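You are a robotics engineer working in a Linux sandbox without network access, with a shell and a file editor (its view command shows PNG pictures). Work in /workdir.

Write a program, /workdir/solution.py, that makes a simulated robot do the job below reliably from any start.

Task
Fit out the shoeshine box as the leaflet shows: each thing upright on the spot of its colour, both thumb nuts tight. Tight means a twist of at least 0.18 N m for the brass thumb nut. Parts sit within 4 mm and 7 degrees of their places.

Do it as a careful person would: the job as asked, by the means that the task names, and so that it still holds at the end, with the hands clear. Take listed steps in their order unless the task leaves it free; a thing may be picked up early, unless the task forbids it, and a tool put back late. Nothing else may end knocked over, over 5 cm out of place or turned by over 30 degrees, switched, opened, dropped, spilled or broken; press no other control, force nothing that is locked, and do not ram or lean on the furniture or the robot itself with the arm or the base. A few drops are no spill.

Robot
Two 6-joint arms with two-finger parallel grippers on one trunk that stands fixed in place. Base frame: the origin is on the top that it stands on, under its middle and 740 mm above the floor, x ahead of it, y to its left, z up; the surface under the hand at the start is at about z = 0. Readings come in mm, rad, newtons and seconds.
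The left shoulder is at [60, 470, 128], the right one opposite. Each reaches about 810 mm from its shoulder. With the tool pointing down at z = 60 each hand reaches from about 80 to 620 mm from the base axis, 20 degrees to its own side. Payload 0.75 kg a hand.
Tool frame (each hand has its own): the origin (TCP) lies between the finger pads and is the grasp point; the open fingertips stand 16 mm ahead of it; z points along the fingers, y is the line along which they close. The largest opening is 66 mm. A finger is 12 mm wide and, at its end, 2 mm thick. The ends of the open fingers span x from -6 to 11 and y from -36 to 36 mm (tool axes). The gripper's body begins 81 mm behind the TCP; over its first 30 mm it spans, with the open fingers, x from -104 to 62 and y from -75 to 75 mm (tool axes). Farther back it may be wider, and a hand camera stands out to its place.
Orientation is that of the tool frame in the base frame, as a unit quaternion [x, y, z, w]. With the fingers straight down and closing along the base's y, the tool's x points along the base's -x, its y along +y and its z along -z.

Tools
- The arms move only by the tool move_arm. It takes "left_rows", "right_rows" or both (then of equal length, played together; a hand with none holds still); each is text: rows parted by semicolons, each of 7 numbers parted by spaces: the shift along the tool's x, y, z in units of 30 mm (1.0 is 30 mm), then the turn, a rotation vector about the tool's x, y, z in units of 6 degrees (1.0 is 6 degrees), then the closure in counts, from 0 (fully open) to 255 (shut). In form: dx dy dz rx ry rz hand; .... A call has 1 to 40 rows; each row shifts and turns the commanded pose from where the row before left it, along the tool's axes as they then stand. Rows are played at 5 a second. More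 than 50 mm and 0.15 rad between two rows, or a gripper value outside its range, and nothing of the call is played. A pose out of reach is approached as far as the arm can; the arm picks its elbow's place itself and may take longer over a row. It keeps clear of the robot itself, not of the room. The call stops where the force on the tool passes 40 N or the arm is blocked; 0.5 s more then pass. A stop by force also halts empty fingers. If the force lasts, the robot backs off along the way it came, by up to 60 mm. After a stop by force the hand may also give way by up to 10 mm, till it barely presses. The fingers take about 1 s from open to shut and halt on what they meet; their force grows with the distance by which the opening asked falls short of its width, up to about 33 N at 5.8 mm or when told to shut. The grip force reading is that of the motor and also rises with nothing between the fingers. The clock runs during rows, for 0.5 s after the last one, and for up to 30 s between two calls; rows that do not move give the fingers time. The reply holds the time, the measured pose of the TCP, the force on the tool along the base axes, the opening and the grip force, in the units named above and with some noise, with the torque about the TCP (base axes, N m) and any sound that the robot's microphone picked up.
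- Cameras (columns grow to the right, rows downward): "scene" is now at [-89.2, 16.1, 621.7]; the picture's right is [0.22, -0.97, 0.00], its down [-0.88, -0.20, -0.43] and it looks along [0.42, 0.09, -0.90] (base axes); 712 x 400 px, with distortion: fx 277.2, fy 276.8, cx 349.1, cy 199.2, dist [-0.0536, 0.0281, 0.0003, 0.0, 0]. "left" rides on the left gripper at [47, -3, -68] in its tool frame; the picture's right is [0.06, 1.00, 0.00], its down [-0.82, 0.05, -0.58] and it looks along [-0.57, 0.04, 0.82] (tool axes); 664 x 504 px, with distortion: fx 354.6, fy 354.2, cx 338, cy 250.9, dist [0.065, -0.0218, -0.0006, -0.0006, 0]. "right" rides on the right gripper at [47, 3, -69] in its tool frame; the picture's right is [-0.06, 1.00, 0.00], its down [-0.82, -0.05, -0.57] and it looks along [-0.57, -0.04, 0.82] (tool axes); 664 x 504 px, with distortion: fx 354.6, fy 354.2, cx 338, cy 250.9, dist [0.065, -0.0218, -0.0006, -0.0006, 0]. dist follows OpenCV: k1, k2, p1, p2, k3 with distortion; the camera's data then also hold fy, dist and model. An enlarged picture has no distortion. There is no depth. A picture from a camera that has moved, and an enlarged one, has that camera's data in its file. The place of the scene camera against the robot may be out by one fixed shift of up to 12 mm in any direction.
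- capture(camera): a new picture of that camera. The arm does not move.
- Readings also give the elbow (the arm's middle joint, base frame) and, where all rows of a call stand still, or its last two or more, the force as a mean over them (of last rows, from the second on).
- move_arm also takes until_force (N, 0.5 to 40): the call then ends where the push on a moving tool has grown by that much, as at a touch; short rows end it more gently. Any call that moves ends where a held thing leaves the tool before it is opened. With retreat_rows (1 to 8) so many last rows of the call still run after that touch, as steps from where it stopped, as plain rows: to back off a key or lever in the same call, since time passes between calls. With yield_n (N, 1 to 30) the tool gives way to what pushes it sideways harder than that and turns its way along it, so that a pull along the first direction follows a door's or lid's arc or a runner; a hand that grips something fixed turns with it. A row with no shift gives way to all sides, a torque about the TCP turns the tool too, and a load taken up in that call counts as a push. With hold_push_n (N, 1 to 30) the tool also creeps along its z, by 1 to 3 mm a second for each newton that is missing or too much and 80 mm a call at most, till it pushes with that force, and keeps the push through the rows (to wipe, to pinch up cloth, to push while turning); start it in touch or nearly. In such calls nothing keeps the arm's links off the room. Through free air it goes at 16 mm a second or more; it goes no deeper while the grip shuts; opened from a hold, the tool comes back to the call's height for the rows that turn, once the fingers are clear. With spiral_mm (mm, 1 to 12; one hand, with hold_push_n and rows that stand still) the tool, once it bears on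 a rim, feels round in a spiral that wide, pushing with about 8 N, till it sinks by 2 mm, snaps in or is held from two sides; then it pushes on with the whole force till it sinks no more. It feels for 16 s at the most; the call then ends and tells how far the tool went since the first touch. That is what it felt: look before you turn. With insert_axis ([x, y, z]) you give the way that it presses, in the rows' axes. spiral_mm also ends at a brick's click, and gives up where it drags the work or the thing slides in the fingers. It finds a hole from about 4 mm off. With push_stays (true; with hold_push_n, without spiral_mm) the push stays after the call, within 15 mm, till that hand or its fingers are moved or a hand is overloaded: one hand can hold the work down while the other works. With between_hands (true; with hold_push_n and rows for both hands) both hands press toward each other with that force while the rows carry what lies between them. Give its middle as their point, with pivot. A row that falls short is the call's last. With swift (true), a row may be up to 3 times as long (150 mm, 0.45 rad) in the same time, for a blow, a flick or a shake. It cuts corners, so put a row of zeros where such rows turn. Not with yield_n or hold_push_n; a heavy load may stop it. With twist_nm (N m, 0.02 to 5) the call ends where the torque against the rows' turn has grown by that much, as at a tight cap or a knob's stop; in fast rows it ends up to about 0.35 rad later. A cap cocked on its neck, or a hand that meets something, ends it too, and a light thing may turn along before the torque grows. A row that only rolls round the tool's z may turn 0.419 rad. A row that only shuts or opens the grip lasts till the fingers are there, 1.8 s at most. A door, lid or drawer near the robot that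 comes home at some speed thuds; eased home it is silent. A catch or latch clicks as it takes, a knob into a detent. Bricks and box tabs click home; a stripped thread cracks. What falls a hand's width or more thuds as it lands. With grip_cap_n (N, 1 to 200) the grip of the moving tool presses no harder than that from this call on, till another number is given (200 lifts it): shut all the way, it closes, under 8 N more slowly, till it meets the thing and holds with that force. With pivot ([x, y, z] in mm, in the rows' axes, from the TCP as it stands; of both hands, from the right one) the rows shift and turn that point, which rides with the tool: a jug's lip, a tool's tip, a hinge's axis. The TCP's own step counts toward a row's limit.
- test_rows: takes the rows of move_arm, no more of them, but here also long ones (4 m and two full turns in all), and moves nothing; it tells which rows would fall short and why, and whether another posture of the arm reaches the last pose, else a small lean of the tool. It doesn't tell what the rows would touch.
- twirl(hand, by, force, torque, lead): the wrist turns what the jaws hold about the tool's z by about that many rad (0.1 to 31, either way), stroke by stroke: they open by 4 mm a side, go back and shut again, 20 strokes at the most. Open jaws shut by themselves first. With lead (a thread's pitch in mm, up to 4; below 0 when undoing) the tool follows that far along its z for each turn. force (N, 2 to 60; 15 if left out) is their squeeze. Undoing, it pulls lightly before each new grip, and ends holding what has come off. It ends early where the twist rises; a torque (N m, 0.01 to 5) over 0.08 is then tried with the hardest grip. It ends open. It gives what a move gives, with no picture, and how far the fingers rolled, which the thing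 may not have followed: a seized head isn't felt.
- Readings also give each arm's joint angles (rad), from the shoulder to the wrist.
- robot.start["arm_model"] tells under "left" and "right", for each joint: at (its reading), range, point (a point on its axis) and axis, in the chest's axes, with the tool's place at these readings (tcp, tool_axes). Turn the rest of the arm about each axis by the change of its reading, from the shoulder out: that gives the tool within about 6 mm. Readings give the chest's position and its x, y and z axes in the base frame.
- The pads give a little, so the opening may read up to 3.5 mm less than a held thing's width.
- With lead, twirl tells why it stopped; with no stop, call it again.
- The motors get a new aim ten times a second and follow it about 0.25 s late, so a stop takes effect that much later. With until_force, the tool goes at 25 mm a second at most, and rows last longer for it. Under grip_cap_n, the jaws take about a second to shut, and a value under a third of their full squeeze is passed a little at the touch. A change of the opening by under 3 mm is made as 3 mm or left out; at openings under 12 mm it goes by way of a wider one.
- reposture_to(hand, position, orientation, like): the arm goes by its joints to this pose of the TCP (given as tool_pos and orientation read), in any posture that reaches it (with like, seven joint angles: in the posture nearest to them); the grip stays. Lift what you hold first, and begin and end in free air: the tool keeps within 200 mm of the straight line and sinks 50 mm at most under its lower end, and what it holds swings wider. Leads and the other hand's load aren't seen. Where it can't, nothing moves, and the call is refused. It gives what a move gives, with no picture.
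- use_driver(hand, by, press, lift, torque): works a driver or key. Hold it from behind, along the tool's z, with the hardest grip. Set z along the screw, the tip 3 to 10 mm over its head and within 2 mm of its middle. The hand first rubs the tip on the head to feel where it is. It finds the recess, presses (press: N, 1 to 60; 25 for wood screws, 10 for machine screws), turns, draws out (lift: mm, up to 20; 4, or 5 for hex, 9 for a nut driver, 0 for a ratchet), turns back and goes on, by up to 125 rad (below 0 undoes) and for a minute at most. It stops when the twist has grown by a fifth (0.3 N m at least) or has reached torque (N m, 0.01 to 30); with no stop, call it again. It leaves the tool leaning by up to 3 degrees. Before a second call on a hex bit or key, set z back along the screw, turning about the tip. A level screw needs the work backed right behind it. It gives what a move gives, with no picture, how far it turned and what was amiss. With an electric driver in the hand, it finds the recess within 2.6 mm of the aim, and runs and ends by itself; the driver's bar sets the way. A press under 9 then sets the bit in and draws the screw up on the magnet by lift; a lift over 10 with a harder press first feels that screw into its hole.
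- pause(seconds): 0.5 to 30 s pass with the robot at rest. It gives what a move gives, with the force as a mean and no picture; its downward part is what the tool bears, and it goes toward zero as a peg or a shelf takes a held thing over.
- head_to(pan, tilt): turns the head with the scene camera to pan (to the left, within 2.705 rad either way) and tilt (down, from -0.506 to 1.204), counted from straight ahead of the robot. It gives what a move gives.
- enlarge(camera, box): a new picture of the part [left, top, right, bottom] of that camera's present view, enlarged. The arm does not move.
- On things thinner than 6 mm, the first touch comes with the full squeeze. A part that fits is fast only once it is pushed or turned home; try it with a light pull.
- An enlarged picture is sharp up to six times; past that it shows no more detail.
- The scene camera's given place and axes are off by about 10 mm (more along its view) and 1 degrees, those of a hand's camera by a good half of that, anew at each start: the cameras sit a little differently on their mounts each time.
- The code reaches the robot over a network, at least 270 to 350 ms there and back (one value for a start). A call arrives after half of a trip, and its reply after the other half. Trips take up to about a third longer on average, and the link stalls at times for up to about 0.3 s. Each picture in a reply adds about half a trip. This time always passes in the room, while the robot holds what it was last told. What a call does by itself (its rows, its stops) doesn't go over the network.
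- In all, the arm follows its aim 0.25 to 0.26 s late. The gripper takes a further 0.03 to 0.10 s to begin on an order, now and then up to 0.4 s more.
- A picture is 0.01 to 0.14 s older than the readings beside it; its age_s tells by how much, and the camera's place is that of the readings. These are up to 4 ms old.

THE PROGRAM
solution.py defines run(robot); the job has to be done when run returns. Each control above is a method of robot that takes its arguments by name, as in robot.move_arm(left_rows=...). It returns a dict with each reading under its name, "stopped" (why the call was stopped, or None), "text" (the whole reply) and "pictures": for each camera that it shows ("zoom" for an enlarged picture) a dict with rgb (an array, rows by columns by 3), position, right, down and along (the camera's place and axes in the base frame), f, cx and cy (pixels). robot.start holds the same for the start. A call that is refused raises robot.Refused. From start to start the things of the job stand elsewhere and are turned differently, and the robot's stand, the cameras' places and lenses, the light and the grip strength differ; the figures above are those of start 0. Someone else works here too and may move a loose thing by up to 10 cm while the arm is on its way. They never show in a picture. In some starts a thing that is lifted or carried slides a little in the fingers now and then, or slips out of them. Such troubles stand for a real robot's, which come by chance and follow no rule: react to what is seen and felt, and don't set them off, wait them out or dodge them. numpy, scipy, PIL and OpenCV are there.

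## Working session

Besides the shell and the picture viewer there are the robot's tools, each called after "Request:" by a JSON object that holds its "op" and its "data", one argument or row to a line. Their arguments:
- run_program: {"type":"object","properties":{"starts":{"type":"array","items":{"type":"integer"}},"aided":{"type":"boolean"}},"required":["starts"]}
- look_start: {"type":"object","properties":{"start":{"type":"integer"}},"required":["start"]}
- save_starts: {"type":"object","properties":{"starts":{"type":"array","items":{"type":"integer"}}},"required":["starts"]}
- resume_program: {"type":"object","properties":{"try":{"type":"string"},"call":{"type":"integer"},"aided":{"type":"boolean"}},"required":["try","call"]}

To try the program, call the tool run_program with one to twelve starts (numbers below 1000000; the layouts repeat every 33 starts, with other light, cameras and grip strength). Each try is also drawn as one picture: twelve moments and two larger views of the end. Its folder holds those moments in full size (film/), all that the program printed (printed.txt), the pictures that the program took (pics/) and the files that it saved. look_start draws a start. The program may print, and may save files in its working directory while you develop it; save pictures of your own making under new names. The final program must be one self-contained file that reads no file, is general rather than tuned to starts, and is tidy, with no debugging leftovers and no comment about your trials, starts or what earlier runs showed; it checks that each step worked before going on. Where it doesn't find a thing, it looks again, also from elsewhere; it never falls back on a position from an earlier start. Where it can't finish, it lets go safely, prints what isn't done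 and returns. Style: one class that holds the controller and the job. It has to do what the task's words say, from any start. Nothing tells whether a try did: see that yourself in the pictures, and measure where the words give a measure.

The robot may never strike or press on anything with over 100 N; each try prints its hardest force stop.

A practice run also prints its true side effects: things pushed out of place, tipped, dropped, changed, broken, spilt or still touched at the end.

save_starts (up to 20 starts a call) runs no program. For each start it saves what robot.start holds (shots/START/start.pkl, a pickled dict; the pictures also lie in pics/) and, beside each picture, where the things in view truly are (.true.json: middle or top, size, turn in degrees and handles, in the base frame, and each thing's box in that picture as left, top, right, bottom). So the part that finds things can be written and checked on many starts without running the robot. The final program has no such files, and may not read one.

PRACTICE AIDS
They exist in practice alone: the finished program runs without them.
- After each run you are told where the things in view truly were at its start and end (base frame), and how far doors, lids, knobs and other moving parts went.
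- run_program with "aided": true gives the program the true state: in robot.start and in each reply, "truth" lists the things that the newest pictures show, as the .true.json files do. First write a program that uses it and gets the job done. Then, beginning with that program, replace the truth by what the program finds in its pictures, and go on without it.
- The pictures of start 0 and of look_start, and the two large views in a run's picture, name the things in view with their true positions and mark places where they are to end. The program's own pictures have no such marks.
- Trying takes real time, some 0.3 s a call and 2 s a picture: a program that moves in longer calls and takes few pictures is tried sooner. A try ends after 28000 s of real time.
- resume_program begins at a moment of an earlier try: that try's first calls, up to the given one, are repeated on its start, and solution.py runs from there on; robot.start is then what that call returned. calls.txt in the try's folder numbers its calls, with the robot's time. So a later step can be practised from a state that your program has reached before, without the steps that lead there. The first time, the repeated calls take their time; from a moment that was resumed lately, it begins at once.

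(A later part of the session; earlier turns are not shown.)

```bash
cd /workdir; cat src/p6_job.py src/p9_run.py
```

```text
    # ------------------------------------------------------------------------ handling

    def inspect(self, hand, name, spreads=(), facing=None):
        """Looks at a thing from close by, if need be from several sides; gives what measure gives."""
        place = apply(self.where(name), (0, 0, KINDS[name].top / 2))
        ground, looks = self.ground(hand), []
        facings = [self.facing(hand, place, yaw, lean)
                   for yaw, lean in ((0, 0.1), (0, 0.35), (0.9, 0.3), (-0.9, 0.3), (0, 0.6))]
        for turned in facings if facing is None else [facing] + facings:
            tool = self.viewpoint(hand, place, turned, 190, ground)
            if tool is not None:
                self.set_opening(hand, 66, wait=False)
                self.travel(hand, tool)
                looks.append(self.measure(self.snap(hand), name, *spreads))
                if looks[-1] or len(looks) > 1:
                    break
        return True if True in looks else False if False in looks else None

    def lose(self, name):
        """Notes that a thing, or the holder that it stood in, has to be looked for."""
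        parent = self.things[name].parent
        self.missing.add(parent if parent == "holder" else name)
        raise Trouble(f"the {name} is not where it was")

    def fetch(self, name, plan):
        """Grips a thing and lifts it."""
        hand, sort = plan.hand, KINDS[name]
        arm = self.arms[hand]
        self.loosen(self.things[name].parent or name, (2, 2, 0, 0, 0, 0.01 * (not sort.round)))
        facing = self.where(name) @ plan.grasp
        facing[:3, 3] = 0
        if self.inspect(hand, name, [NUDGED], facing) is False:
            self.lose(name)
        rise = sort.top - sort.tip + 8
        self.set_opening(hand, sort.width + 12, wait=False)
        self.travel(hand, shift(z=rise + 14) @ self.where(name) @ plan.grasp, (14, 8, 4))
        self.loosen(name, (0.7, 0.7, 0.3, 0, 0, 0.003 * (not sort.round)))
        if self.measure(self.snap(hand), name, NUDGED) is False:
            self.lose(name)
        tool = self.where(name) @ plan.grasp
        self.align(hand, shift(z=rise) @ tool, 1.2)
        if not self.lower(hand, tool):
            raise Trouble(f"the fingers met something at the {name}")
        self.set_opening(hand, 0)
        if abs(arm.opening - sort.width + 1) > 5:
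            raise Trouble(f"the fingers missed the {name}")
        parent = self.things[name].parent
        arm.origin = parent, inverse(self.where(parent)) @ self.where(name)
        self.hand_over(name, hand, (1, 0.7, 1, 0.025, 0.04, 0.02))
        arm.held = name
        self.glide(hand, shift(z=32) @ self.where(hand))
        self.check_hold(hand)

    def check_hold(self, hand):
        """Makes sure that the hand still has its thing, and sees how it holds it."""
        arm = self.arms[hand]
        name = arm.held
        if arm.opening < KINDS[name].width - 4.5:
            raise Trouble(f"the {name} has slipped out")
        view = self.snap(hand)
        self.loosen(name, CREEP)
        if self.measure(view, name, *SLID) is False:
            self.loosen(name, SLID[1])
            if not self.measure(self.zoom(name), name, SLID[1]):
                raise Trouble(f"the {name} has turned in the fingers")
            view = self.snap(hand)
            self.measure(view, name)
        return view

    def sight(self, hand, parent):
        """Measures the held thing and what it is to go into, from the hand and from the head."""
        name = self.arms[hand].held
        view = self.check_hold(hand)
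        if parent is None:
            return
        self.loosen(parent, (0.4, 0.4, 0, 0, 0, 0.002))
        near = self.measure(view, parent, NUDGED)
        view = self.zoom(parent, name)
        if not self.measure(view, parent, NUDGED) and not near:
            self.missing.add(parent)
            raise Trouble(f"the {parent} is not where it was")
        if not KINDS[name].round:
            self.measure(view, name, SLID[0])

    def holding_at(self, hand, pose):
        """The tool's pose at which the thing that it holds has this one."""
        return pose @ inverse(self.where(self.arms[hand].held)) @ self.where(hand)

    def bring(self, hand, places):
        """Takes the held thing over the best (parent, seat, cost) with a clear way; gives that place."""
        arm, ground = self.arms[hand], self.ground(hand)
        sort, grasp, options = KINDS[arm.held], self.holding_at(hand, shift(z=4)), []
        for parent, seat, cost in places:
            pose = self.where(parent) @ seat
            strains = self.strains(hand, arm.held, pose, grasp, ground, parent == "box")
            for spin, strain in zip(sort.turns, strains):
                if strain + cost < np.inf:
                    swing = self.solve(hand, pose @ spin @ grasp)[5] - arm.joints[5]
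                    options.append((strain + cost + abs(swing) * (grasp[0, 3] / 130) ** 2,
                                    parent, seat @ spin))
        for _, parent, seat in sorted(options, key=lambda option: option[0])[:5]:
            gate = sort.gates[0] if parent == "box" else 14
            slant = turn(z=SLANT * (arm.held == "long divider" and parent == "box"))
            for extra in (35, 20):
                over = shift(z=gate + extra) @ self.where(parent) @ seat @ slant
                path = self.way_to(hand, self.holding_at(hand, over))
                if path:
                    self.follow(hand, path)
                    return parent, seat
        raise Trouble(f"the {arm.held} cannot be set down as it is held")

    def put(self, hand, parent, seat):
        """Sets the held thing down from just above: in the box, in the holder or on the table."""
        name = self.arms[hand].held
        sort = KINDS[name]
        gates = sort.gates if parent == "box" else (14,)
        swing = SLANT * (name == "long divider" and parent == "box")

        def target(height, yaw=0.0):
            return self.holding_at(hand, shift(z=height) @ self.where(parent) @ seat @ turn(z=yaw))

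        def height():
            under = sort.skin[sort.skin[:, 2] < 0.1]
            return apply(inverse(self.where(parent) @ seat) @ self.where(name), under)[:, 2].max()

        self.sight(hand, parent)
        if parent is None or sort.round and sort is not NUT:
            self.align(hand, target(gates[0] + 6), 2)
            self.lower(hand, target(12), slack=2)
            self.sight(hand, parent)
            self.align(hand, target(4), 1 if parent else 3)
            self.lower(hand, target(0), 0, 0.3)
            return
        self.align(hand, target(gates[0] + 7 + 20 * swing, 0.55 * swing), 0.8)
        if swing:
            self.glide(hand, target(gates[0] + 7), 5)
        for attempt in range(5):
            self.sight(hand, parent)
            for gate in gates:
                self.shuffle(hand, target(gate - 6), 1 + 0.15 * attempt)
                self.sight(hand, parent)
                if height() > gate - 2:
                    break
            else:
                if sort is not NUT:
                    self.shuffle(hand, target(2), 0.7, 1)
                    self.lower(hand, target(0), 0, 0.3)
                return
            self.glide(hand, shift(z=gates[0] + 14 - height()) @ self.where(hand), 5)
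            self.sight(hand, parent)
            self.align(hand, target(gates[0] + 7), 0.8)
        raise Trouble(f"the {name} does not go in")

    def release(self, hand, parent):
        arm = self.arms[hand]
        name, arm.held = arm.held, None
        sort = KINDS[name]
        self.hand_over(name, parent, (1.5, 1.5, 1.5, 0.02, 0.02, 0.01))
        if parent is None:
            self.note(name, None, level(self.where(name), 0), (2, 2, 0.1, 0.002, 0.002, 0.02))
        self.set_opening(hand, sort.width + 8)
        self.play(hand, self.raised(hand, arm.joints, sort.top - sort.tip + 20)[1:])

    def regrip(self, hand, name):
        """Opens, turns the wrist far back and takes a nut on its stud afresh."""
        self.set_opening(hand, 44)
        self.spin(hand, -STROKE / 2 - self.arms[hand].joints[5])
        self.loosen("box", (1, 1, 0, 0, 0, 0.005))
        self.loosen(name, (0, 0, 1, 0, 0, 0))
        view = self.snap(hand)
        self.measure(view, "box", NUDGED)
        if not self.measure(view, name, (0, 0, 4, 0, 0, 0)):
            raise Trouble(f"the {name} is not on its stud")
        tool = (shift(*apply(self.where(name), (0, 0, 6 + FINGERTIP[2, 3])))
                @ turn(z=yaw_of(self.where(hand) @ turn(y=np.pi))) @ turn(y=np.pi))
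        self.align(hand, tool, 1.5)
        self.set_opening(hand, 0)
        if abs(self.arms[hand].opening - NUT.width + 1) > 5:
            raise Trouble(f"the fingers missed the {name}")
        self.play(hand, [self.reach(hand, shift(z=-1.5) @ tool)])

    def tighten(self, hand, name, seat):
        """Runs the held nut down its stud stroke by stroke, until it bears the twist asked for."""
        arm = self.arms[hand]
        arm.held = None
        height = (inverse(self.where("box") @ seat) @ self.where(name))[2, 3]
        self.note(name, "box", shift(z=height) @ seat, (0.3, 0.3, 1.5, 0.005, 0.005, 0.001))
        seated = tight = False
        for _ in range(14):
            self.regrip(hand, name)
            if seated:
                self.spin(hand, 0.35, 0.025)
                self.read(self.robot.pause(seconds=0.6))
                tight = self.reply[hand + "_moment"][2] > TIGHT + WRIST_FRICTION
                if tight:
                    break
            start = arm.joints[5]
            stopped = not self.spin(hand, STROKE / 2 - start, twist_nm=0.15)
            self.things[name].pose[2, 3] -= PITCH * (arm.joints[5] - start) / (2 * np.pi)
            seated = stopped or self.in_box(name)[2, 3] < BAR_TOP - 0.5
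        self.set_opening(hand, 44)
        self.play(hand, self.raised(hand, arm.joints, 35)[1:])
        if not tight or self.in_box(name)[2, 3] > BAR_TOP + 2.5:
            raise Trouble(f"the {name} does not get tight")

    def in_box(self, name):
        return inverse(self.where("box")) @ self.where(name)

    # ------------------------------------------------------------------------ the leaflet's steps

    def tour(self, hand, stations):
        """Takes a hand's camera to (place, yaw, lean) one by one, and looks for what is missing."""
        ground, seen = self.ground(hand), 0
        for place, yaw, lean in stations:
            tool = self.viewpoint(hand, place, self.facing(hand, place, yaw, lean), 330, ground, 26)
            if tool is not None:
                self.travel(hand, tool, (40, 26))
                view = self.snap(hand)
                self.measure(view, hand + " fingers")
                seen += "box" not in self.missing and bool(self.measure(view, "box"))
                self.look_for_missing(view)
        return seen

    def search_table(self):
        """Looks over the whole table with the hands' cameras until nothing is missing."""
        for hand, side in (("right", -1), ("left", 1)):
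            for x, y in ((230, 200), (450, 60), (480, 400), (230, 520), (90, 150)):
                if self.missing:
                    self.tour(hand, [((x, side * y, 30), 0, 0.2)])
            self.park(hand)

    def survey(self):
        """Finds the room and all things, and learns each arm's errors from views of the box."""
        for hand in HANDS:
            self.park(hand)
        self.read(self.robot.head_to(pan=0.0, tilt=1.0))
        self.take_stock()
        self.find_edges(self.overview)
        if "box" in self.missing:
            self.search_table()
        if "box" in self.missing:
            raise Trouble("the box is not to be found")
        place = apply(self.where("box"), (0, 0, 30))
        for hand in HANDS[::-1]:
            postures = ((0, 0.3), (0.9, 0.1), (0.3, -0.15), (-0.9, 0.1), (-0.4, 0.5), (0.4, 0.5))
            if self.tour(hand, [(place, yaw, lean) for yaw, lean in postures]) < 2:
                raise Trouble(f"the {hand} hand does not get the box into view")
            self.park(hand)
        self.take_stock()
        self.find_edges(self.overview)
        self.search_table()

    def is_seated(self, name, seat):
        sort = KINDS[name]
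        misses = [inverse(seat @ spin) @ self.in_box(name) for spin in sort.turns]
        return any(np.linalg.norm(apply(miss, (0, 0, sort.top / 2)) - (0, 0, sort.top / 2)) < 3.2
                   and np.linalg.norm(untwist(miss)[3:5 if sort.round else 6]) < 0.09 for miss in misses)

    def carry(self, plan):
        """Brings a thing to its seat or to a stop; True if it is then seen to sit in its seat."""
        name, hand, (parent, seat, _) = plan.name, plan.hand, plan.places[0]
        self.park(HANDS[hand == "left"])
        if self.on_stud(name):
            self.travel(hand, shift(z=30) @ self.where(name) @ plan.grasp)
        else:
            self.fetch(name, plan)
            parent, seat = self.bring(hand, plan.places)
            self.put(hand, parent, seat)
        if KINDS[name] is NUT and plan.direct:
            self.tighten(hand, name, seat)
        else:
            self.release(hand, parent)
        if self.inspect(hand, name, [(4, 4, 2, 0.04, 0.04, 0.02)]) is False:
            self.lose(name)
        return plan.direct and self.is_seated(name, seat)

    def set_aside(self, hand):
        """Sets the held thing down at a stop, where it came from or, failing those, straight below."""
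        arm = self.arms[hand]
        name = arm.held
        self.play(hand, self.raised(hand, arm.joints, 40)[1:])
        self.take_stock()
        for places in (self.stops(name), [arm.origin]):
            with suppress(Trouble):
                parent, seat = self.bring(hand, [(*place, 0) for place in places])
                self.put(hand, parent, seat)
                self.release(hand, parent)
                return
        with suppress(Trouble):
            self.lower(hand, shift(z=-self.outline(name)[:, 2].min()) @ self.where(hand))
        self.release(hand, None)
        self.missing.add(name)

    def recover(self):
        """After trouble: sets down what a hand still holds and takes both hands out of the way."""
        for hand, arm in self.arms.items():
            if arm.held and arm.opening < KINDS[arm.held].width - 4.5:
                self.note(arm.held, None, np.eye(4), FIRM)
                self.missing.add(arm.held)
                arm.held = None
            if arm.held:
                self.set_aside(hand)
            elif arm.closure:
                self.set_opening(hand, min(66, arm.opening + 6))
                self.play(hand, self.raised(hand, arm.joints, 60)[1:])
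                self.set_opening(hand, 66)
        for hand in HANDS:
            self.park(hand)

    def fit_next(self, sort):
        """Brings one thing of this sort into its seat, in as many attempts as that takes."""
        troubled = False
        for _ in range(8):
            plan = None
            try:
                if troubled:
                    self.recover()
                self.take_stock()
                names = [name for name in STEPS if KINDS[name] is sort and name not in self.done]
                if self.missing & {"box", *names, *(self.things[name].parent for name in names)}:
                    self.recover()
                    self.search_table()
                plans = [self.plan(name) for name in names
                         if not self.missing & {"box", name, self.things[name].parent}]
                if not plans:
                    raise Trouble(f"the {names[0]} is not to be found")
                plan, troubled = min(plans, key=lambda plan: plan.cost), False
                if plan.cost == np.inf:
                    raise Trouble(f"no hand can bring the {plan.name} to its place")
                if self.carry(plan):
                    self.done.append(plan.name)
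                    return
            except Trouble as trouble:
                print(trouble)
                troubled = True
                if plan:
                    self.failures[plan.name, plan.hand, plan.way] += 1
        raise Trouble("too many attempts have failed")

    def run(self):
        try:
            self.survey()
            for name in STEPS:
                self.fit_next(KINDS[name])
            print("The box is fitted out.")
        except Trouble as trouble:
            print(f"Stopped, as {trouble}. Not done:",
                  ", ".join(name for name in STEPS if name not in self.done))
        with suppress(Trouble):
            self.recover()


def run(robot):
    ShoeshineJob(robot).run()
```

```bash
cd /workdir; cat src/dbg.py src/t3.py src/t7.py src/t8.py; cat dev/replay.py; cat tmp/lg.sh; ls runs | tail -12
```

```text
import pickle, time, os
np.set_printoptions(precision=2, suppress=True, linewidth=200)
TRUE = {'shoeshine box': ['box'], 'long divider': ['long divider'], 'short divider': ['short divider 1', 'short divider 2'],
        'blue cleaner bottle': ['blue bottle'], 'white whitener bottle': ['white bottle'], 'yellow dauber brush': ['brush'],
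        'black cream jar': ['black jar'], 'red cream jar': ['red jar'], 'green cream jar': ['green jar'], 'bridge bar': ['bar'],
        'green footrest': ['footrest'], 'brass thumb nut': ['nut 1', 'nut 2'], 'leaflet': ['leaflet'], 'wooden divider holder': ['holder']}
def true_poses(truth):
    out = {}; left = {k: list(v) for k, v in TRUE.items()}
    for t in truth:
        if left.get(t['name']):
            n = left[t['name']].pop(0); M = shift(t['centre'][0], t['centre'][1], t['foot_top_z'][0]) @ turn(z=math.radians(t['yaw']))
            out[n] = M @ shift(y=-96.5) @ turn(z=-np.pi / 2) if n == 'leaflet' else M
    return out
def six(M):
    d = untwist(M); return '[%.1f %.1f %.1f | %.1f %.1f %.1f]' % (*d[:3], *np.degrees(d[3:]))
class Rec:
    def __init__(s, robot): s._r = robot; s.n = 0; s.start = robot.start; s.Refused = getattr(robot, 'Refused', Exception); s.pics = []; s.truth = None; s.t = 0
    def __getattr__(s, k):
        f = getattr(s._r, k)
        def call(**a):
            r = f(**a); s.n += 1; s.t = r.get('time', s.t)
            if r.get('truth'): s.truth = r['truth']
            if r.get('stopped') or 'out of reach' in r.get('text', '') or 'sound' in r.get('text', '').lower() or r.get('sounds'):
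                LOG(s.n, k, 'STOP' if r.get('stopped') else '', r.get('stopped'), ' / '.join(l for l in r['text'].split('\n') if not l.startswith(('left_', 'right_', 'chest', 'head', 'time', 'left j', 'right j')))[:400])
            return r
        return call
_log = []
def LOG(*a):
    with open('log.txt', 'a') as f: print(*a, file=f)
class Debug(ShoeshineJob):
    def __init__(s, robot):
        s.shown = None; s.count = 0; super().__init__(Rec(robot)); s.robot.truth = robot.start.get('truth')
    def flush(s):
        if s.shown is not None: cv2.imwrite('v%03d_%s.jpg' % (s.shown[2], s.shown[0].camera), s.shown[1]); s.shown = None
    def snap(s, camera, around=None):
        s.flush(); v = super().snap(camera, around); v.number = s.robot.n
        if s.keep and not os.path.exists('/workdir/tmp/nokeep'): pickle.dump(dict(view={**vars(v), 'image': None, 'slopes': {}}, job={k: x for k, x in vars(s).items() if k not in ('robot', 'shown', 'overview', 'reply', 'trace', 'fits')}, truth=s.robot.truth), open('s%03d.pkl' % v.number, 'wb'))
        s.shown = (v, cv2.resize(v.rgb[:, :, ::-1], None, fx=1.5, fy=1.5, interpolation=cv2.INTER_CUBIC), v.number); return v
    keep = True; fits = []
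    def fit(s, view, name):
        t = time.time(); f = super().fit(view, name)
        if f:
            s.fits.append('%.2f n%d s%.1f %s' % (f.share, len(f.edges.found), f.surprise, six(twist(f.move)) if f.surprise > 1.5 or s.fits else ''))
            if s.shown is not None and s.shown[0] is view and len(s.fits) == 1:
                px = project(view, apply(inverse(s.eye(view)) @ s.where(name) @ twist(f.move), f.edges.points))
                for p, ok in zip(px, f.edges.found): cv2.circle(s.shown[1], tuple(np.round(((p + .5) * 1.5 - .5) * 16).astype(int).tolist()), 18, (0, 255, 0) if ok else (0, 0, 255), -1, cv2.LINE_AA, 4)
        return f
    def align(s, hand, tool, *a, **k):
        s.trace = []; ok = super().align(hand, tool, *a, **k); LOG('  %d align %s' % (s.robot.n, ' '.join('%.1f/%.1f(%.0f)' % e for e in s.trace))); return ok
    trace = []; verbose = False
    def error(s, hand, tool):
        e = super().error(hand, tool); t = (*e, s.reply[hand + '_contact_force'][2])
        if s.verbose and (not s.trace or s.trace[-1] != t):
            W = turn(z=s.arms[hand].joints[0]); now = s.where(hand); d = now @ inverse(tool)
            LOG('      err rad/tan/z %s rot %s' % (W[:3, :3].T @ (now - tool)[:3, 3], np.degrees(W[:3, :3].T @ untwist(d)[3:])))
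        if not s.trace or s.trace[-1] != t: s.trace.append(t)
        return e
    def from_truth(s, names=None):
        for n, M in true_poses(s.robot.truth).items():
            if n not in s.things: s.note(n, None, M, (3, 3, .1, .002, .002, .001 if KINDS[n].round else .03))
        for n in KINDS:
            if 'divider' in n and n in s.things and 'holder' in s.things and s.things[n].parent is None:
                y = 35 * round((inverse(s.where('holder')) @ s.where(n))[1, 3] / 35); s.note(n, 'holder', shift(0, y, 12), (1, .5, .1, .01, .002, .006))
    def off(s, name):
        if name not in KINDS or name == 'leaflet' or not s.robot.truth: return ''
        c = apply(s.where(name), (0, 0, KINDS[name].top / 2)); key = [k for k, v in TRUE.items() if name in v][0]
        ts = [t for t in s.robot.truth if t['name'] == key]
        if not ts: return ''
        t = min(ts, key=lambda t: np.linalg.norm(c - t['centre'])); d = c - t['centre']
        return 'OFF %.1f %.1f %.1f' % tuple(d) + ('' if KINDS[name].round else ' yaw %.1f' % ((np.degrees(yaw_of(s.where(name))) - t.get('yaw', 0) + 90) % 180 - 90))
    def measure(s, view, name, *a):
        s.fits = []; ok = super().measure(view, name, *a)
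        LOG('   %d %s sees %s: %s  %s  %s' % (s.robot.n, view.camera, name, ok, ' // '.join(s.fits), s.off(name))); return ok
    def carry(s, p):
        LOG('== %d t%d PLAN %s %s cost %.1f direct %s grasp %s' % (s.robot.n, s.robot.t, p.name, p.hand, p.cost, p.direct, six(p.grasp)))
        try: ok = super().carry(p)
        except Trouble as t: LOG('TROUBLE', s.robot.n, t); raise
        LOG('DONE' if ok else 'STOPOVER' if not p.direct else 'MISPLACED', p.name, six(inverse(s.where('box') @ p.places[0][1]) @ s.where(p.name)) if p.direct else six(s.where(p.name))); return ok
    def recover(s):
        LOG('RECOVER', s.robot.n)
        try: super().recover()
        except Trouble as t: LOG('TROUBLE in recover', s.robot.n, t); raise
    def candidates(s, view, name):
        c = super().candidates(view, name); s.fits = []; LOG('   %d %s seeks %s:' % (s.robot.n, view.camera, name), ' '.join('%.2f@%d,%d' % (a, *P[:2, 3]) for a, P in c)); return c
    def find(s, view, name):
        super().find(view, name)
        if name in s.missing: LOG('   NOT FOUND', name, ' // '.join(s.fits))
    def find_edges(s, view): super().find_edges(view); LOG('walls', s.edges)
    def spin(s, hand, angle, pace=0.4, **k):
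        r = super().spin(hand, angle, pace, **k)
        if pace < 0.1: LOG('  twist', s.reply[hand + '_moment'])
        return r
    def shuffle(s, hand, tool, *a):
        super().shuffle(hand, tool, *a); LOG('  %d shuffle %.1f/%.1f f %s' % (s.robot.n, *s.error(hand, tool), s.reply[hand + '_contact_force']))
    def verdict(s):
        s.snap('scene'); s.flush()
        if not s.robot.truth: return
        T = true_poses(s.robot.truth); out = []
        for n in STEPS:
            if n not in T: out.append(n + ' unseen'); continue
            M = inverse(T['box']) @ T[n]; k = KINDS[n]
            d, a = min((np.linalg.norm((M - seat)[:3, 3]), min(abs(np.degrees(yaw_of(inverse(seat @ t) @ M))) for t in k.turns)) for seat in k.seats)
            out.append('%s %.1f' % (n.replace('divider', 'div').replace(' bottle', '').replace(' jar', ''), d) + ('' if k.round else '/%.0f' % a) + ('!!' if d > 3.9 or not k.round and a > 6 else ''))
        LOG('VERDICT t%d' % s.robot.t, ', '.join(out))
    def lower(s, hand, tool, *a, **k):
        s.trace = []; ok = super().lower(hand, tool, *a, **k); LOG('  %d lower %s %s f %s' % (s.robot.n, ok, ' '.join('%.1f/%.1f(%.0f)' % e for e in s.trace), s.reply[hand + '_contact_force'])); return ok
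    def set_opening(s, hand, opening, wait=True, **k):
        super().set_opening(hand, opening, wait, **k)
        if wait: LOG('  %d opening %.1f -> %.1f force %.1f' % (s.robot.n, opening, s.arms[hand].opening, s.reply[hand + '_grip_force']))
    def check_hold(s, hand):
        v = super().check_hold(hand); n = s.arms[hand].held; LOG('  in hand', six(inverse(s.where(n)) @ s.where(hand) @ FINGERTIP @ turn(y=np.pi)), 'opening', s.arms[hand].opening); return v
    @classmethod
    def resume(cls, robot, run, n, overview=4):
        j = cls.__new__(cls); j.shown = None; d = pickle.load(open('/workdir/runs/%s/s%03d.pkl' % (run, n), 'rb'))
        vars(j).update(d['job']); j.robot = Rec(robot); j.robot.n = n; j.robot.truth = d['truth']
        j.overview = SimpleNamespace(**pickle.load(open('/workdir/runs/%s/s%03d.pkl' % (run, overview), 'rb'))['view'])
        j.overview.image = cv2.GaussianBlur(j.overview.rgb.astype(np.float32) / 20, (0, 0), 0.7); j.read(j.robot.pause(seconds=0.5)); return j
def run(robot):
    j = Debug(robot); j.run(); j.verdict()
def run(robot):
    j = Debug(robot); j.survey(); j.fit_next(KINDS['bar']); j.fit_next(KINDS['footrest']); j.recover(); j.verdict()
def run(robot):
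    j = Debug(robot)
    for hand in HANDS: j.park(hand)
    for pan, tilt in ((1.6, 0.6), (-1.6, 0.6), (1.9, 0.9)):
        j.read(j.robot.head_to(pan=pan, tilt=tilt)); j.snap('scene')
    j.flush()
import sys, pickle, importlib.util
spec = importlib.util.spec_from_file_location('sol', '/workdir/solution.py'); S = importlib.util.module_from_spec(spec); sys.modules['sol'] = S; spec.loader.exec_module(S)
globals().update({k: v for k, v in vars(S).items() if not k.startswith('__')})
def load(run, n):
    d = pickle.load(open('/workdir/runs/%s/s%03d.pkl' % (run, n), 'rb'))
    j = S.ShoeshineJob.__new__(S.ShoeshineJob); j.edges = np.array([740, 596]); j.missing = set(); vars(j).update(d['job'])
    v = SimpleNamespace(**d['view']); v.image = cv2.GaussianBlur(v.rgb.astype(np.float32) / 20, (0, 0), 0.7); v.slopes = {}
    return j, v
def overlay(j, v, names, fits, out, scale=1.5):
    im = cv2.resize(v.rgb[:, :, ::-1], None, fx=scale, fy=scale, interpolation=cv2.INTER_CUBIC)
    for name, f in zip(names, fits):
        if not f: continue
        px = project(v, apply(inverse(j.eye(v)) @ j.where(name) @ twist(f.move), f.edges.points))
        for p, ok in zip(px, f.edges.found): cv2.circle(im, tuple(np.round(((p + .5) * scale - .5) * 16).astype(int).tolist()), 18, (0, 255, 0) if ok else (0, 0, 255), -1, cv2.LINE_AA, 4)
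    cv2.imwrite(out, im)
def desc(f): return 'hidden' if not f else 'share %.2f n %d surprise %.1f move %s sd %s' % (f.share, len(f.edges.found), f.surprise, six(twist(f.move)), np.sqrt(np.diag(f.covariance)[:3]))
#!/bin/bash
# brief log: lg.sh run [from-pattern]
sed -n "/${2:-PLAN}/,\$p" /workdir/runs/$1/log.txt | grep -v "sees box: True" | grep -v "err rad" | grep -vP "sees .*: True  (0\.[89]\d|1\.00) n\d+ s[012]\.\d[^/]*(//.*)?OFF -?[01]\.\d -?[01]\.\d -?[01]\.\d" | sed 's/ f \[.*//; s/  */ /g' | cut -c1-200
028_start0
030_start14
030_start6
031_start30
032_start1
032_start12
032_start14
032_start17
032_start25
032_start30
032_start31
032_start9
```

```bash
cd /workdir; for r in 032_start12 032_start1 032_start17 032_start9; do echo "=== $r"; sed -n '/PLAN nut/,$p' runs/$r/log.txt | grep -E "PLAN|twist|STOP|opening 0|DONE|MISPL|TROUBLE|VERDICT|sees nut" | cut -c1-190 | head -60; done
```

```text
=== 032_start12
== 544 t1295 PLAN nut 1 right cost 1.8 direct False grasp [0.3 0.0 19.8 | 0.0 180.0 0.0]
   546 right sees nut 1: True  1.00 n59 s0.5   OFF 3.9 0.1 0.0
   548 right sees nut 1: True  0.93 n80 s0.7   OFF 3.9 0.2 0.2
  555 opening 0.0 -> 29.0 force 21.0
   557 right sees nut 1: True  0.96 n106 s0.5   OFF 4.2 0.6 0.4
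   560 right sees nut 1: True  0.94 n106 s0.3   OFF 3.3 -0.2 0.5
   565 right sees nut 1: True  0.93 n106 s0.1   OFF 3.9 0.4 0.4
   575 right sees nut 1: True  0.91 n61 s0.8   OFF 4.5 0.7 0.1
STOPOVER nut 1 [131.5 1.7 0.0 | -0.0 -0.0 30.0]
== 576 t1369 PLAN nut 1 left cost 0.7 direct True grasp [0.1 -0.3 19.8 | 90.0 155.9 -0.0]
   580 left sees nut 1: True  0.97 n49 s0.1   OFF 4.6 0.5 0.0
   582 left sees nut 1: True  0.95 n75 s0.3   OFF 4.5 0.6 -0.0
  588 opening 0.0 -> 28.8 force 21.5
   590 left sees nut 1: True  0.92 n99 s1.3   OFF 4.1 0.4 0.2
   592 left sees nut 1: True  0.91 n96 s0.6   OFF 4.1 0.2 0.6
   597 left sees nut 1: True  0.92 n95 s0.1   OFF 3.8 0.0 1.0
   601 left sees nut 1: True  0.96 n99 s4.0 [0.4 -1.0 0.0 | 1.0 0.6 0.0]  OFF 3.1 0.4 1.0
   605 left sees nut 1: True  0.90 n103 s1.1   OFF 3.2 0.3 1.2
  608 opening 0.0 -> 28.3 force 21.1
   613 left sees nut 1: True  0.96 n103 s0.6   OFF 3.4 0.2 1.0
  615 opening 0.0 -> 28.6 force 20.7
   620 left sees nut 1: True  0.92 n102 s0.9   OFF 3.3 0.4 1.0
  622 opening 0.0 -> 29.0 force 20.9
   627 left sees nut 1: True  0.88 n102 s0.5  // 0.88 n102 s0.5 [0.0 -0.0 -0.1 | -0.0 0.1 0.0]  OFF 3.2 0.3 0.8
  629 opening 0.0 -> 29.0 force 20.7
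   634 left sees nut 1: True  0.92 n105 s0.6   OFF 4.1 0.4 0.8
  636 opening 0.0 -> 29.2 force 21.1
   641 left sees nut 1: True  0.91 n103 s0.4   OFF 3.1 0.8 0.7
  643 opening 0.0 -> 28.6 force 21.6
   648 left sees nut 1: True  0.90 n103 s1.6 [-0.1 -0.0 0.0 | 0.0 -0.1 0.0]  OFF 4.4 -0.3 0.7
  652 opening 0.0 -> 27.4 force 21.3
   657 left sees nut 1: True  0.92 n103 s0.2   OFF 3.6 -0.3 0.7
  659 opening 0.0 -> 28.1 force 20.6
661 move_arm STOP stopped in row 3 (left hand): the torque grew by the amount asked; the commanded pose is now the measured one stopped in row 3 (left hand): the torque grew by the amount as
   664 left sees nut 1: True  0.91 n97 s0.2   OFF 3.5 0.1 0.7
  666 opening 0.0 -> 28.3 force 20.8
  twist [0.17, 0.04, 0.32]
670 move_arm STOP stopped in row 6 (left hand): the held thing left the tool; the commanded pose is now the measured one stopped in row 6 (left hand): the held thing left the tool; the comma
   673 left sees nut 1: True  0.97 n30 s0.6   OFF 4.1 0.7 0.4
  680 opening 0.0 -> 11.5 force 21.1
TROUBLE 680 the fingers missed the nut 1
== 687 t1647 PLAN nut 2 right cost 0.8 direct True grasp [0.1 -0.3 19.8 | 109.6 142.8 -0.0]
   689 right sees nut 2: True  0.97 n56 s0.6   OFF 3.9 1.3 0.0
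   691 right sees nut 2: True  0.89 n76 s0.7  // 0.89 n76 s0.1 [0.1 -0.5 0.0 | -0.0 0.0 -0.0]  OFF 4.0 0.8 0.1
  697 opening 0.0 -> 29.2 force 21.2
   699 right sees nut 2: True  0.94 n108 s0.9   OFF 3.5 0.7 -0.1
   701 right sees nut 2: True  0.93 n108 s0.4   OFF 4.1 -0.3 0.6
   707 right sees nut 2: True  0.93 n108 s0.2   OFF 4.2 0.3 0.8
   711 right sees nut 2: True  0.97 n106 s0.7   OFF 4.2 0.4 0.9
   715 right sees nut 2: True  0.97 n111 s0.7   OFF 4.2 0.8 0.9
  718 opening 0.0 -> 27.2 force 21.2
   723 right sees nut 2: True  0.92 n109 s0.7   OFF 4.1 0.7 0.8
  725 opening 0.0 -> 28.1 force 21.3
   730 right sees nut 2: True  0.90 n107 s0.5   OFF 4.2 0.7 0.8
  732 opening 0.0 -> 27.9 force 21.1
   737 right sees nut 2: True  0.91 n106 s1.3   OFF 4.1 0.5 0.8
  739 opening 0.0 -> 28.4 force 20.5
   744 right sees nut 2: True  0.95 n109 s0.5   OFF 4.2 0.6 0.7
  747 opening 0.0 -> 28.6 force 20.9
   752 right sees nut 2: True  0.93 n109 s0.4   OFF 4.2 0.9 0.6
=== 032_start1
== 636 t1498 PLAN nut 1 left cost 1.1 direct True grasp [0.1 -0.3 19.8 | 90.0 155.9 -0.0]
   639 left sees nut 1: True  0.94 n56 s0.5   OFF 3.2 -1.9 0.0
   641 left sees nut 1: True  0.98 n79 s0.8   OFF 3.3 -2.0 0.2
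  648 opening 0.0 -> 26.9 force 33.2
   650 left sees nut 1: True  0.90 n92 s1.2  // 0.92 n90 s0.5 [0.2 -0.9 0.1 | 0.0 0.0 -0.0] // 0.91 n90 s0.3 [0.2 -0.9 0.1 | 0.0 0.0 -0.0]  OFF 3.9 -1.7 0.3
   652 left sees nut 1: True  0.88 n92 s0.2  // 0.87 n93 s0.2 [0.1 -0.0 0.0 | 0.1 -0.1 -0.0] // 0.92 n88 s0.2 [0.1 0.1 0.0 | 0.2 -0.2 -0.0]  OFF 4.9 -2.3 -0.3
   658 left sees nut 1: True  0.92 n89 s0.2   OFF 5.1 -2.1 -0.2
   662 left sees nut 1: True  0.91 n90 s0.3   OFF 4.7 -2.7 0.3
   666 left sees nut 1: True  0.91 n103 s0.6   OFF 3.9 -2.3 0.7
  668 opening 0.0 -> 26.9 force 33.1
   673 left sees nut 1: True  0.91 n101 s0.4   OFF 3.9 -2.3 0.5
  675 opening 0.0 -> 26.9 force 33.1
   680 left sees nut 1: True  0.91 n101 s0.7   OFF 3.8 -2.3 0.4
  682 opening 0.0 -> 27.3 force 32.3
   687 left sees nut 1: True  0.99 n104 s0.3   OFF 4.5 -2.1 0.4
  691 opening 0.0 -> 26.9 force 33.2
   696 left sees nut 1: True  0.91 n106 s0.4   OFF 4.6 -1.7 0.1
  699 opening 0.0 -> 26.9 force 33.4
   704 left sees nut 1: True  0.91 n106 s1.1   OFF 4.6 -1.9 0.2
  707 opening 0.0 -> 26.9 force 33.1
   712 left sees nut 1: True  0.91 n106 s0.6   OFF 4.0 -2.4 0.1
  715 opening 0.0 -> 26.9 force 32.6
717 move_arm STOP stopped in row 14 (left hand): the torque grew by the amount asked; the commanded pose is now the measured one stopped in row 14 (left hand): the torque grew by the amount 
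   720 left sees nut 1: True  0.95 n101 s0.2   OFF 4.8 -2.2 0.0
  724 opening 0.0 -> 28.7 force 33.0
  twist [0.12, 0.25, -0.03]
728 move_arm STOP stopped in row 3 (left hand): the torque grew by the amount asked; the commanded pose is now the measured one stopped in row 3 (left hand): the torque grew by the amount as
   731 left sees nut 1: True  0.94 n103 s0.4   OFF 4.1 -2.5 0.1
  737 opening 0.0 -> 29.0 force 33.2
  twist [0.05, 0.08, 0.03]
741 move_arm STOP stopped in row 3 (left hand): the torque grew by the amount asked; the commanded pose is now the measured one stopped in row 3 (left hand): the torque grew by the amount as
   744 left sees nut 1: True  0.96 n103 s0.6   OFF 4.5 -2.1 0.1
  747 opening 0.0 -> 27.3 force 33.2
  twist [-0.05, -0.01, 0.28]
751 move_arm STOP stopped in row 3 (left hand): the torque grew by the amount asked; the commanded pose is now the measured one stopped in row 3 (left hand): the torque grew by the amount as
   754 left sees nut 1: True  0.93 n105 s0.4   OFF 4.3 -2.7 -0.0
  757 opening 0.0 -> 28.7 force 33.5
  twist [-0.09, -0.04, 0.09]
761 move_arm STOP stopped in row 3 (left hand): the torque grew by the amount asked; the commanded pose is now the measured one stopped in row 3 (left hand): the torque grew by the amount as
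   764 left sees nut 1: True  0.93 n105 s0.4   OFF 3.8 -2.7 0.1
  769 opening 0.0 -> 26.9 force 32.6
  twist [0.08, 0.23, 0.3]
773 move_arm STOP stopped in row 3 (left hand): the torque grew by the amount asked; the commanded pose is now the measured one stopped in row 3 (left hand): the torque grew by the amount as
   776 left sees nut 1: True  0.95 n106 s0.6   OFF 3.9 -2.7 0.1
  779 opening 0.0 -> 28.7 force 32.6
  twist [0.16, 0.23, -0.1]
783 move_arm STOP stopped in row 3 (left hand): the torque grew by the amount asked; the commanded pose is now the measured one stopped in row 3 (left hand): the torque grew by the amount as
   786 left sees nut 1: True  0.93 n106 s0.4   OFF 4.3 -1.8 0.1
  789 opening 0.0 -> 28.3 force 32.8
  twist [-0.14, 0.17, 0.11]
793 move_arm STOP stopped in row 3 (left hand): the torque grew by the amount asked; the commanded pose is now the measured one stopped in row 3 (left hand): the torque grew by the amount as
TROUBLE 795 the nut 1 does not get tight
== 802 t1890 PLAN nut 2 right cost 1.0 direct True grasp [0.3 0.0 19.8 | 0.0 180.0 0.0]
   804 right sees nut 2: True  0.90 n56 s0.7  // 0.90 n56 s0.6 [0.2 1.1 0.1 | -0.0 -0.0 -0.0]  OFF 1.0 -2.2 0.0
   806 right sees nut 2: True  0.99 n74 s1.2   OFF 0.9 -2.1 0.3
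  813 opening 0.0 -> 26.9 force 32.7
   815 right sees nut 2: True  0.97 n83 s1.6 [1.5 -0.3 0.3 | -0.2 0.8 0.0]  OFF 0.5 -1.9 0.6
   817 right sees nut 2: True  0.96 n83 s0.2   OFF 3.2 -2.7 1.3
   824 right sees nut 2: True  0.91 n81 s0.3   OFF 2.5 -2.6 0.9
   828 right sees nut 2: True  0.93 n82 s0.5   OFF 2.9 -2.8 1.2
=== 032_start17
== 567 t1399 PLAN nut 2 right cost 1.7 direct False grasp [0.1 0.3 19.8 | -109.6 142.8 0.0]
   570 right sees nut 2: True  0.93 n58 s0.5   OFF 1.8 0.8 0.0
   572 right sees nut 2: True  0.98 n82 s0.4   OFF 2.0 0.9 0.1
  580 opening 0.0 -> 28.6 force 25.1
   582 right sees nut 2: True  0.93 n99 s0.4   OFF 2.0 0.9 -0.2
   584 right sees nut 2: True  0.87 n100 s0.2  // 0.86 n100 s0.2 [-0.0 0.1 -0.1 | 0.3 0.1 -0.0] // 0.85 n99 s0.1 [-0.0 0.1 -0.1 | 0.3 0.1 -0.0]  OFF 0.7 0.5 0.2
   588 right sees nut 2: True  0.88 n99 s0.1  // 0.88 n99 s0.0 [-0.0 -0.0 0.0 | -0.1 0.0 -0.0] // 0.88 n99 s0.0 [-0.0 -0.0 0.0 | -0.1 0.0 0.0]  OFF 1.3 1.0 -0.1
   596 right sees nut 2: True  0.94 n64 s0.4   OFF 0.6 0.5 0.0
STOPOVER nut 2 [188.6 -0.5 -0.0 | 0.0 0.0 -0.1]
== 597 t1473 PLAN nut 2 left cost 0.7 direct True grasp [0.1 -0.3 19.8 | 109.6 142.8 -0.0]
   600 left sees nut 2: True  0.92 n58 s0.6   OFF 0.3 -0.2 0.0
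   602 left sees nut 2: True  0.84 n80 s0.5  // 0.84 n80 s0.2 [0.2 -0.3 0.1 | -0.0 0.0 0.0]  OFF 0.5 -0.5 0.1
  608 opening 0.0 -> 27.0 force 24.8
   610 left sees nut 2: True  0.96 n86 s1.3   OFF 1.1 -0.5 0.2
   612 left sees nut 2: True  0.91 n85 s0.5   OFF -0.6 1.9 -0.2
   615 left sees nut 2: True  0.93 n85 s0.2   OFF -1.1 1.4 0.0
   619 left sees nut 2: True  0.90 n86 s0.2  // 0.91 n86 s0.1 [0.0 0.0 0.0 | 0.0 -0.1 0.0] // 0.30 n96 s2.7 [2.1 -9.7 12.4 | 7.6 3.3 -0.0]  OFF -0.3 1.6 -0.1
   623 left sees nut 2: True  0.85 n101 s0.9  // 0.87 n101 s0.7 [-0.2 0.1 -1.2 | -0.0 -0.1 0.0]  OFF -1.2 1.4 0.7
  626 opening 0.0 -> 29.2 force 25.0
   631 left sees nut 2: True  0.94 n103 s0.9   OFF -1.1 1.5 0.5
  633 opening 0.0 -> 27.6 force 24.9
   638 left sees nut 2: True  0.90 n103 s0.3  // 0.90 n103 s0.3 [0.0 -0.0 0.1 | -0.0 -0.0 -0.0]  OFF -1.1 1.6 0.6
  640 opening 0.0 -> 27.2 force 24.9
   645 left sees nut 2: True  0.92 n103 s0.5   OFF -1.4 1.8 0.6
  648 opening 0.0 -> 27.2 force 25.0
   653 left sees nut 2: True  0.89 n104 s0.6  // 0.89 n104 s0.6 [-0.0 0.0 -0.2 | -0.0 -0.1 0.0]  OFF -0.7 1.1 0.4
  656 opening 0.0 -> 27.4 force 25.0
   661 left sees nut 2: True  0.87 n102 s0.1  // 0.86 n102 s0.1 [-0.0 0.0 0.1 | -0.0 0.0 0.0]  OFF -0.7 1.4 0.4
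  663 opening 0.0 -> 27.6 force 25.2
   668 left sees nut 2: True  0.93 n103 s0.6   OFF -1.1 1.1 0.4
  670 opening 0.0 -> 27.6 force 24.6
672 move_arm STOP stopped in row 14 (left hand): the torque grew by the amount asked; the commanded pose is now the measured one stopped in row 14 (left hand): the torque grew by the amount 
   675 left sees nut 2: True  0.92 n103 s1.0   OFF -1.4 1.6 0.3
  680 opening 0.0 -> 28.0 force 24.9
  twist [-0.06, 0.06, 0.47]
   688 left sees nut 2: True  0.95 n61 s1.6 [-0.1 0.5 -0.1 | 0.0 0.0 0.0]  OFF -0.5 0.7 0.2
DONE nut 2 [0.1 -0.1 0.4 | 0.1 -0.3 135.0]
== 689 t1708 PLAN nut 1 right cost 6.2 direct True grasp [-2.1 -1.2 21.0 | -44.1 164.7 3.8]
   692 right sees nut 1: True  0.95 n60 s1.0   OFF 1.4 2.2 0.0
   694 right sees nut 1: True  0.88 n84 s0.7  // 0.86 n85 s0.7 [0.2 0.0 0.3 | -0.0 -0.0 -0.0]  OFF 1.6 2.2 0.2
  701 opening 0.0 -> 27.0 force 25.4
   703 right sees nut 1: True  0.97 n87 s1.6 [-0.5 1.1 0.2 | -0.2 0.6 0.0]  OFF 0.8 1.5 0.1
   705 right sees nut 1: True  0.97 n85 s0.4   OFF 0.2 1.2 0.9
   708 right sees nut 1: True  0.94 n85 s0.3   OFF 0.1 1.9 1.3
   712 right sees nut 1: True  0.97 n87 s1.0   OFF -0.1 0.5 1.5
   716 right sees nut 1: True  0.89 n93 s1.2  // 0.89 n93 s1.2 [-0.2 0.3 -0.4 | -0.2 -0.1 -0.0]  OFF 0.1 1.2 1.2
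  718 opening 0.0 -> 28.8 force 25.1
   723 right sees nut 1: True  0.96 n103 s2.9 [-0.1 -0.3 -0.0 | 0.2 -0.1 0.0]  OFF 0.1 2.5 1.2
  725 opening 0.0 -> 27.6 force 25.1
   730 right sees nut 1: True  0.91 n100 s1.3   OFF 0.7 1.9 1.3
  734 opening 0.0 -> 27.2 force 25.1
   739 right sees nut 1: True  0.93 n101 s1.0   OFF 0.3 2.4 1.4
  741 opening 0.0 -> 27.0 force 25.0
   746 right sees nut 1: True  0.86 n100 s1.0  // 0.86 n100 s1.0 [0.0 -0.1 -0.1 | 0.0 -0.1 0.0]  OFF 0.2 2.3 1.2
  748 opening 0.0 -> 27.6 force 24.7
   753 right sees nut 1: True  0.88 n101 s0.5  // 0.90 n101 s0.5 [-0.0 -0.0 0.1 | -0.0 -0.0 0.0]  OFF 1.1 2.5 1.2
  757 opening 0.0 -> 27.6 force 25.2
   762 right sees nut 1: True  0.89 n102 s1.0  // 0.90 n102 s1.0 [-0.0 -0.1 0.1 | 0.0 -0.1 0.0]  OFF 0.3 2.1 1.2
  764 opening 0.0 -> 27.6 force 25.5
766 move_arm STOP stopped in row 14 (right hand): the torque grew by the amount asked; the commanded pose is now the measured one stopped in row 14 (right hand): the torque grew by the amoun
=== 032_start9
== 602 t1507 PLAN nut 2 right cost 1.7 direct False grasp [0.3 0.0 19.8 | 0.0 180.0 0.0]
   605 right sees nut 2: True  0.97 n57 s0.6   OFF 0.6 2.3 0.0
   607 right sees nut 2: True  0.99 n74 s0.3   OFF 0.4 2.5 0.0
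  615 opening 0.0 -> 27.6 force 30.8
   617 right sees nut 2: True  0.93 n88 s0.5   OFF 1.2 2.7 -0.6
   620 right sees nut 2: True  0.94 n88 s0.5   OFF -1.4 1.4 -0.0
   628 right sees nut 2: True  0.91 n88 s0.2   OFF -1.5 1.7 -0.5
   636 right sees nut 2: True  0.96 n60 s0.6   OFF -1.0 1.6 0.0
STOPOVER nut 2 [190.0 -0.4 -0.0 | -0.0 0.0 74.9]
== 637 t1602 PLAN nut 2 left cost 0.7 direct True grasp [-0.3 -0.1 19.8 | 173.9 46.6 -0.0]
   640 left sees nut 2: True  0.99 n58 s0.5   OFF -1.2 1.5 0.0
   642 left sees nut 2: True  0.97 n78 s0.4   OFF -1.1 1.7 0.0
  648 opening 0.0 -> 27.0 force 31.0
   650 left sees nut 2: True  0.91 n88 s1.2   OFF -1.5 1.2 -0.6
   652 left sees nut 2: True  0.91 n87 s0.3   OFF -2.4 2.4 0.6
   660 left sees nut 2: True  0.92 n87 s0.4   OFF -2.1 3.3 0.7
   664 left sees nut 2: True  0.92 n88 s0.2   OFF -2.0 2.3 0.5
   668 left sees nut 2: True  0.90 n101 s1.2  // 0.90 n101 s1.2 [0.3 -0.2 0.2 | 0.0 0.2 -0.0]  OFF -1.9 2.8 0.8
  672 opening 0.0 -> 28.8 force 31.5
   677 left sees nut 2: True  0.91 n102 s1.1   OFF -1.9 2.9 0.8
  679 opening 0.0 -> 27.9 force 31.0
   684 left sees nut 2: True  0.94 n98 s0.5   OFF -1.9 2.9 0.6
  686 opening 0.0 -> 27.0 force 30.5
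   691 left sees nut 2: True  0.98 n99 s0.5   OFF -2.2 2.9 0.6
  693 opening 0.0 -> 27.3 force 30.9
   698 left sees nut 2: True  0.89 n101 s0.2  // 0.89 n101 s0.1 [0.0 -0.0 -0.1 | -0.0 0.0 -0.0]  OFF -2.6 3.1 0.5
  700 opening 0.0 -> 27.9 force 30.6
   705 left sees nut 2: True  0.94 n99 s0.5   OFF -2.3 3.0 0.4
  707 opening 0.0 -> 28.8 force 31.3
   712 left sees nut 2: True  0.93 n98 s0.4   OFF -2.6 3.4 0.4
  714 opening 0.0 -> 28.8 force 30.6
   719 left sees nut 2: True  0.94 n99 s0.7   OFF -2.4 3.3 0.2
  721 opening 0.0 -> 29.1 force 31.3
723 move_arm STOP stopped in row 3 (left hand): the torque grew by the amount asked; the commanded pose is now the measured one stopped in row 3 (left hand): the torque grew by the amount as
   726 left sees nut 2: True  0.94 n99 s0.4   OFF -2.4 3.8 0.3
  729 opening 0.0 -> 28.5 force 30.6
  twist [0.01, -0.17, 0.1]
733 move_arm STOP stopped in row 3 (left hand): the torque grew by the amount asked; the commanded pose is now the measured one stopped in row 3 (left hand): the torque grew by the amount as
   736 left sees nut 2: True  0.97 n101 s0.3   OFF -2.7 2.8 0.3
  738 opening 0.0 -> 27.0 force 31.2
  twist [-0.01, 0.08, 0.07]
742 move_arm STOP stopped in row 2 (left hand): the torque grew by the amount asked; the commanded pose is now the measured one stopped in row 2 (left hand): the torque grew by the amount as
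   745 left sees nut 2: True  0.94 n92 s0.3   OFF -1.8 3.7 0.2
  747 opening 0.0 -> 27.0 force 30.6
  twist [-0.13, -0.2, 0.52]
   755 left sees nut 2: True  0.97 n55 s1.1   OFF -1.8 2.9 0.2
DONE nut 2 [0.1 0.1 0.4 | -0.2 0.3 15.0]
== 756 t1887 PLAN nut 1 right cost 0.8 direct True grasp [0.3 0.1 19.8 | -23.5 178.5 0.0]
   759 right sees nut 1: True  0.95 n58 s0.5   OFF 0.3 2.4 0.0
   761 right sees nut 1: True  0.82 n75 s0.5  // 0.82 n75 s0.2 [0.3 0.1 -0.1 | -0.0 0.0 0.0]  OFF 0.6 2.5 -0.0
  767 opening 0.0 -> 28.5 force 30.9
   769 right sees nut 1: True  0.93 n90 s0.5   OFF 0.1 2.6 -0.4
   771 right sees nut 1: True  0.89 n85 s0.5  // 0.92 n87 s0.5 [-0.2 0.1 0.2 | 0.3 0.5 0.0] // 0.92 n86 s0.3 [-0.2 0.1 0.2 | 0.4 0.6 0.0]  OFF -0.6 2.5 -0.0
   775 right sees nut 1: True  0.92 n86 s0.3   OFF -0.8 3.2 0.9
   779 right sees nut 1: True  0.96 n88 s0.7   OFF -0.7 2.3 0.8
   783 right sees nut 1: True  0.87 n89 s1.9 [0.6 -0.1 -0.3 | -0.1 0.1 0.0] // 0.87 n89 s1.9 [0.6 -0.1 -0.3 | -0.1 0.1 0.0]  OFF -0.5 2.6 0.6
  786 opening 0.0 -> 27.3 force 30.6
   791 right sees nut 1: True  0.94 n90 s1.3   OFF -0.2 3.4 1.0
  793 opening 0.0 -> 27.0 force 30.9
   798 right sees nut 1: True  0.91 n90 s0.3   OFF 0.0 3.5 1.0
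```

```bash
cd /workdir; ls runs/032_start1 | grep -v -E "^(v|s)[0-9]" ; ls runs/032_start1/*.txt; tail -30 runs/032_start1/printed.txt; grep -n "twist_nm" runs/032_start1/calls.txt | cut -c1-200 | head
```

```text
calls.txt
film
film.png
log.txt
pics
printed.txt
solution.py
runs/032_start1/calls.txt
runs/032_start1/log.txt
runs/032_start1/printed.txt
the left hand has no clear way
the left hand has no clear way
the left hand has no clear way
the left hand has no clear way
the black jar cannot be set down as it is held
the black jar cannot be set down as it is held
the nut 1 does not get tight
The box is fitted out.
```

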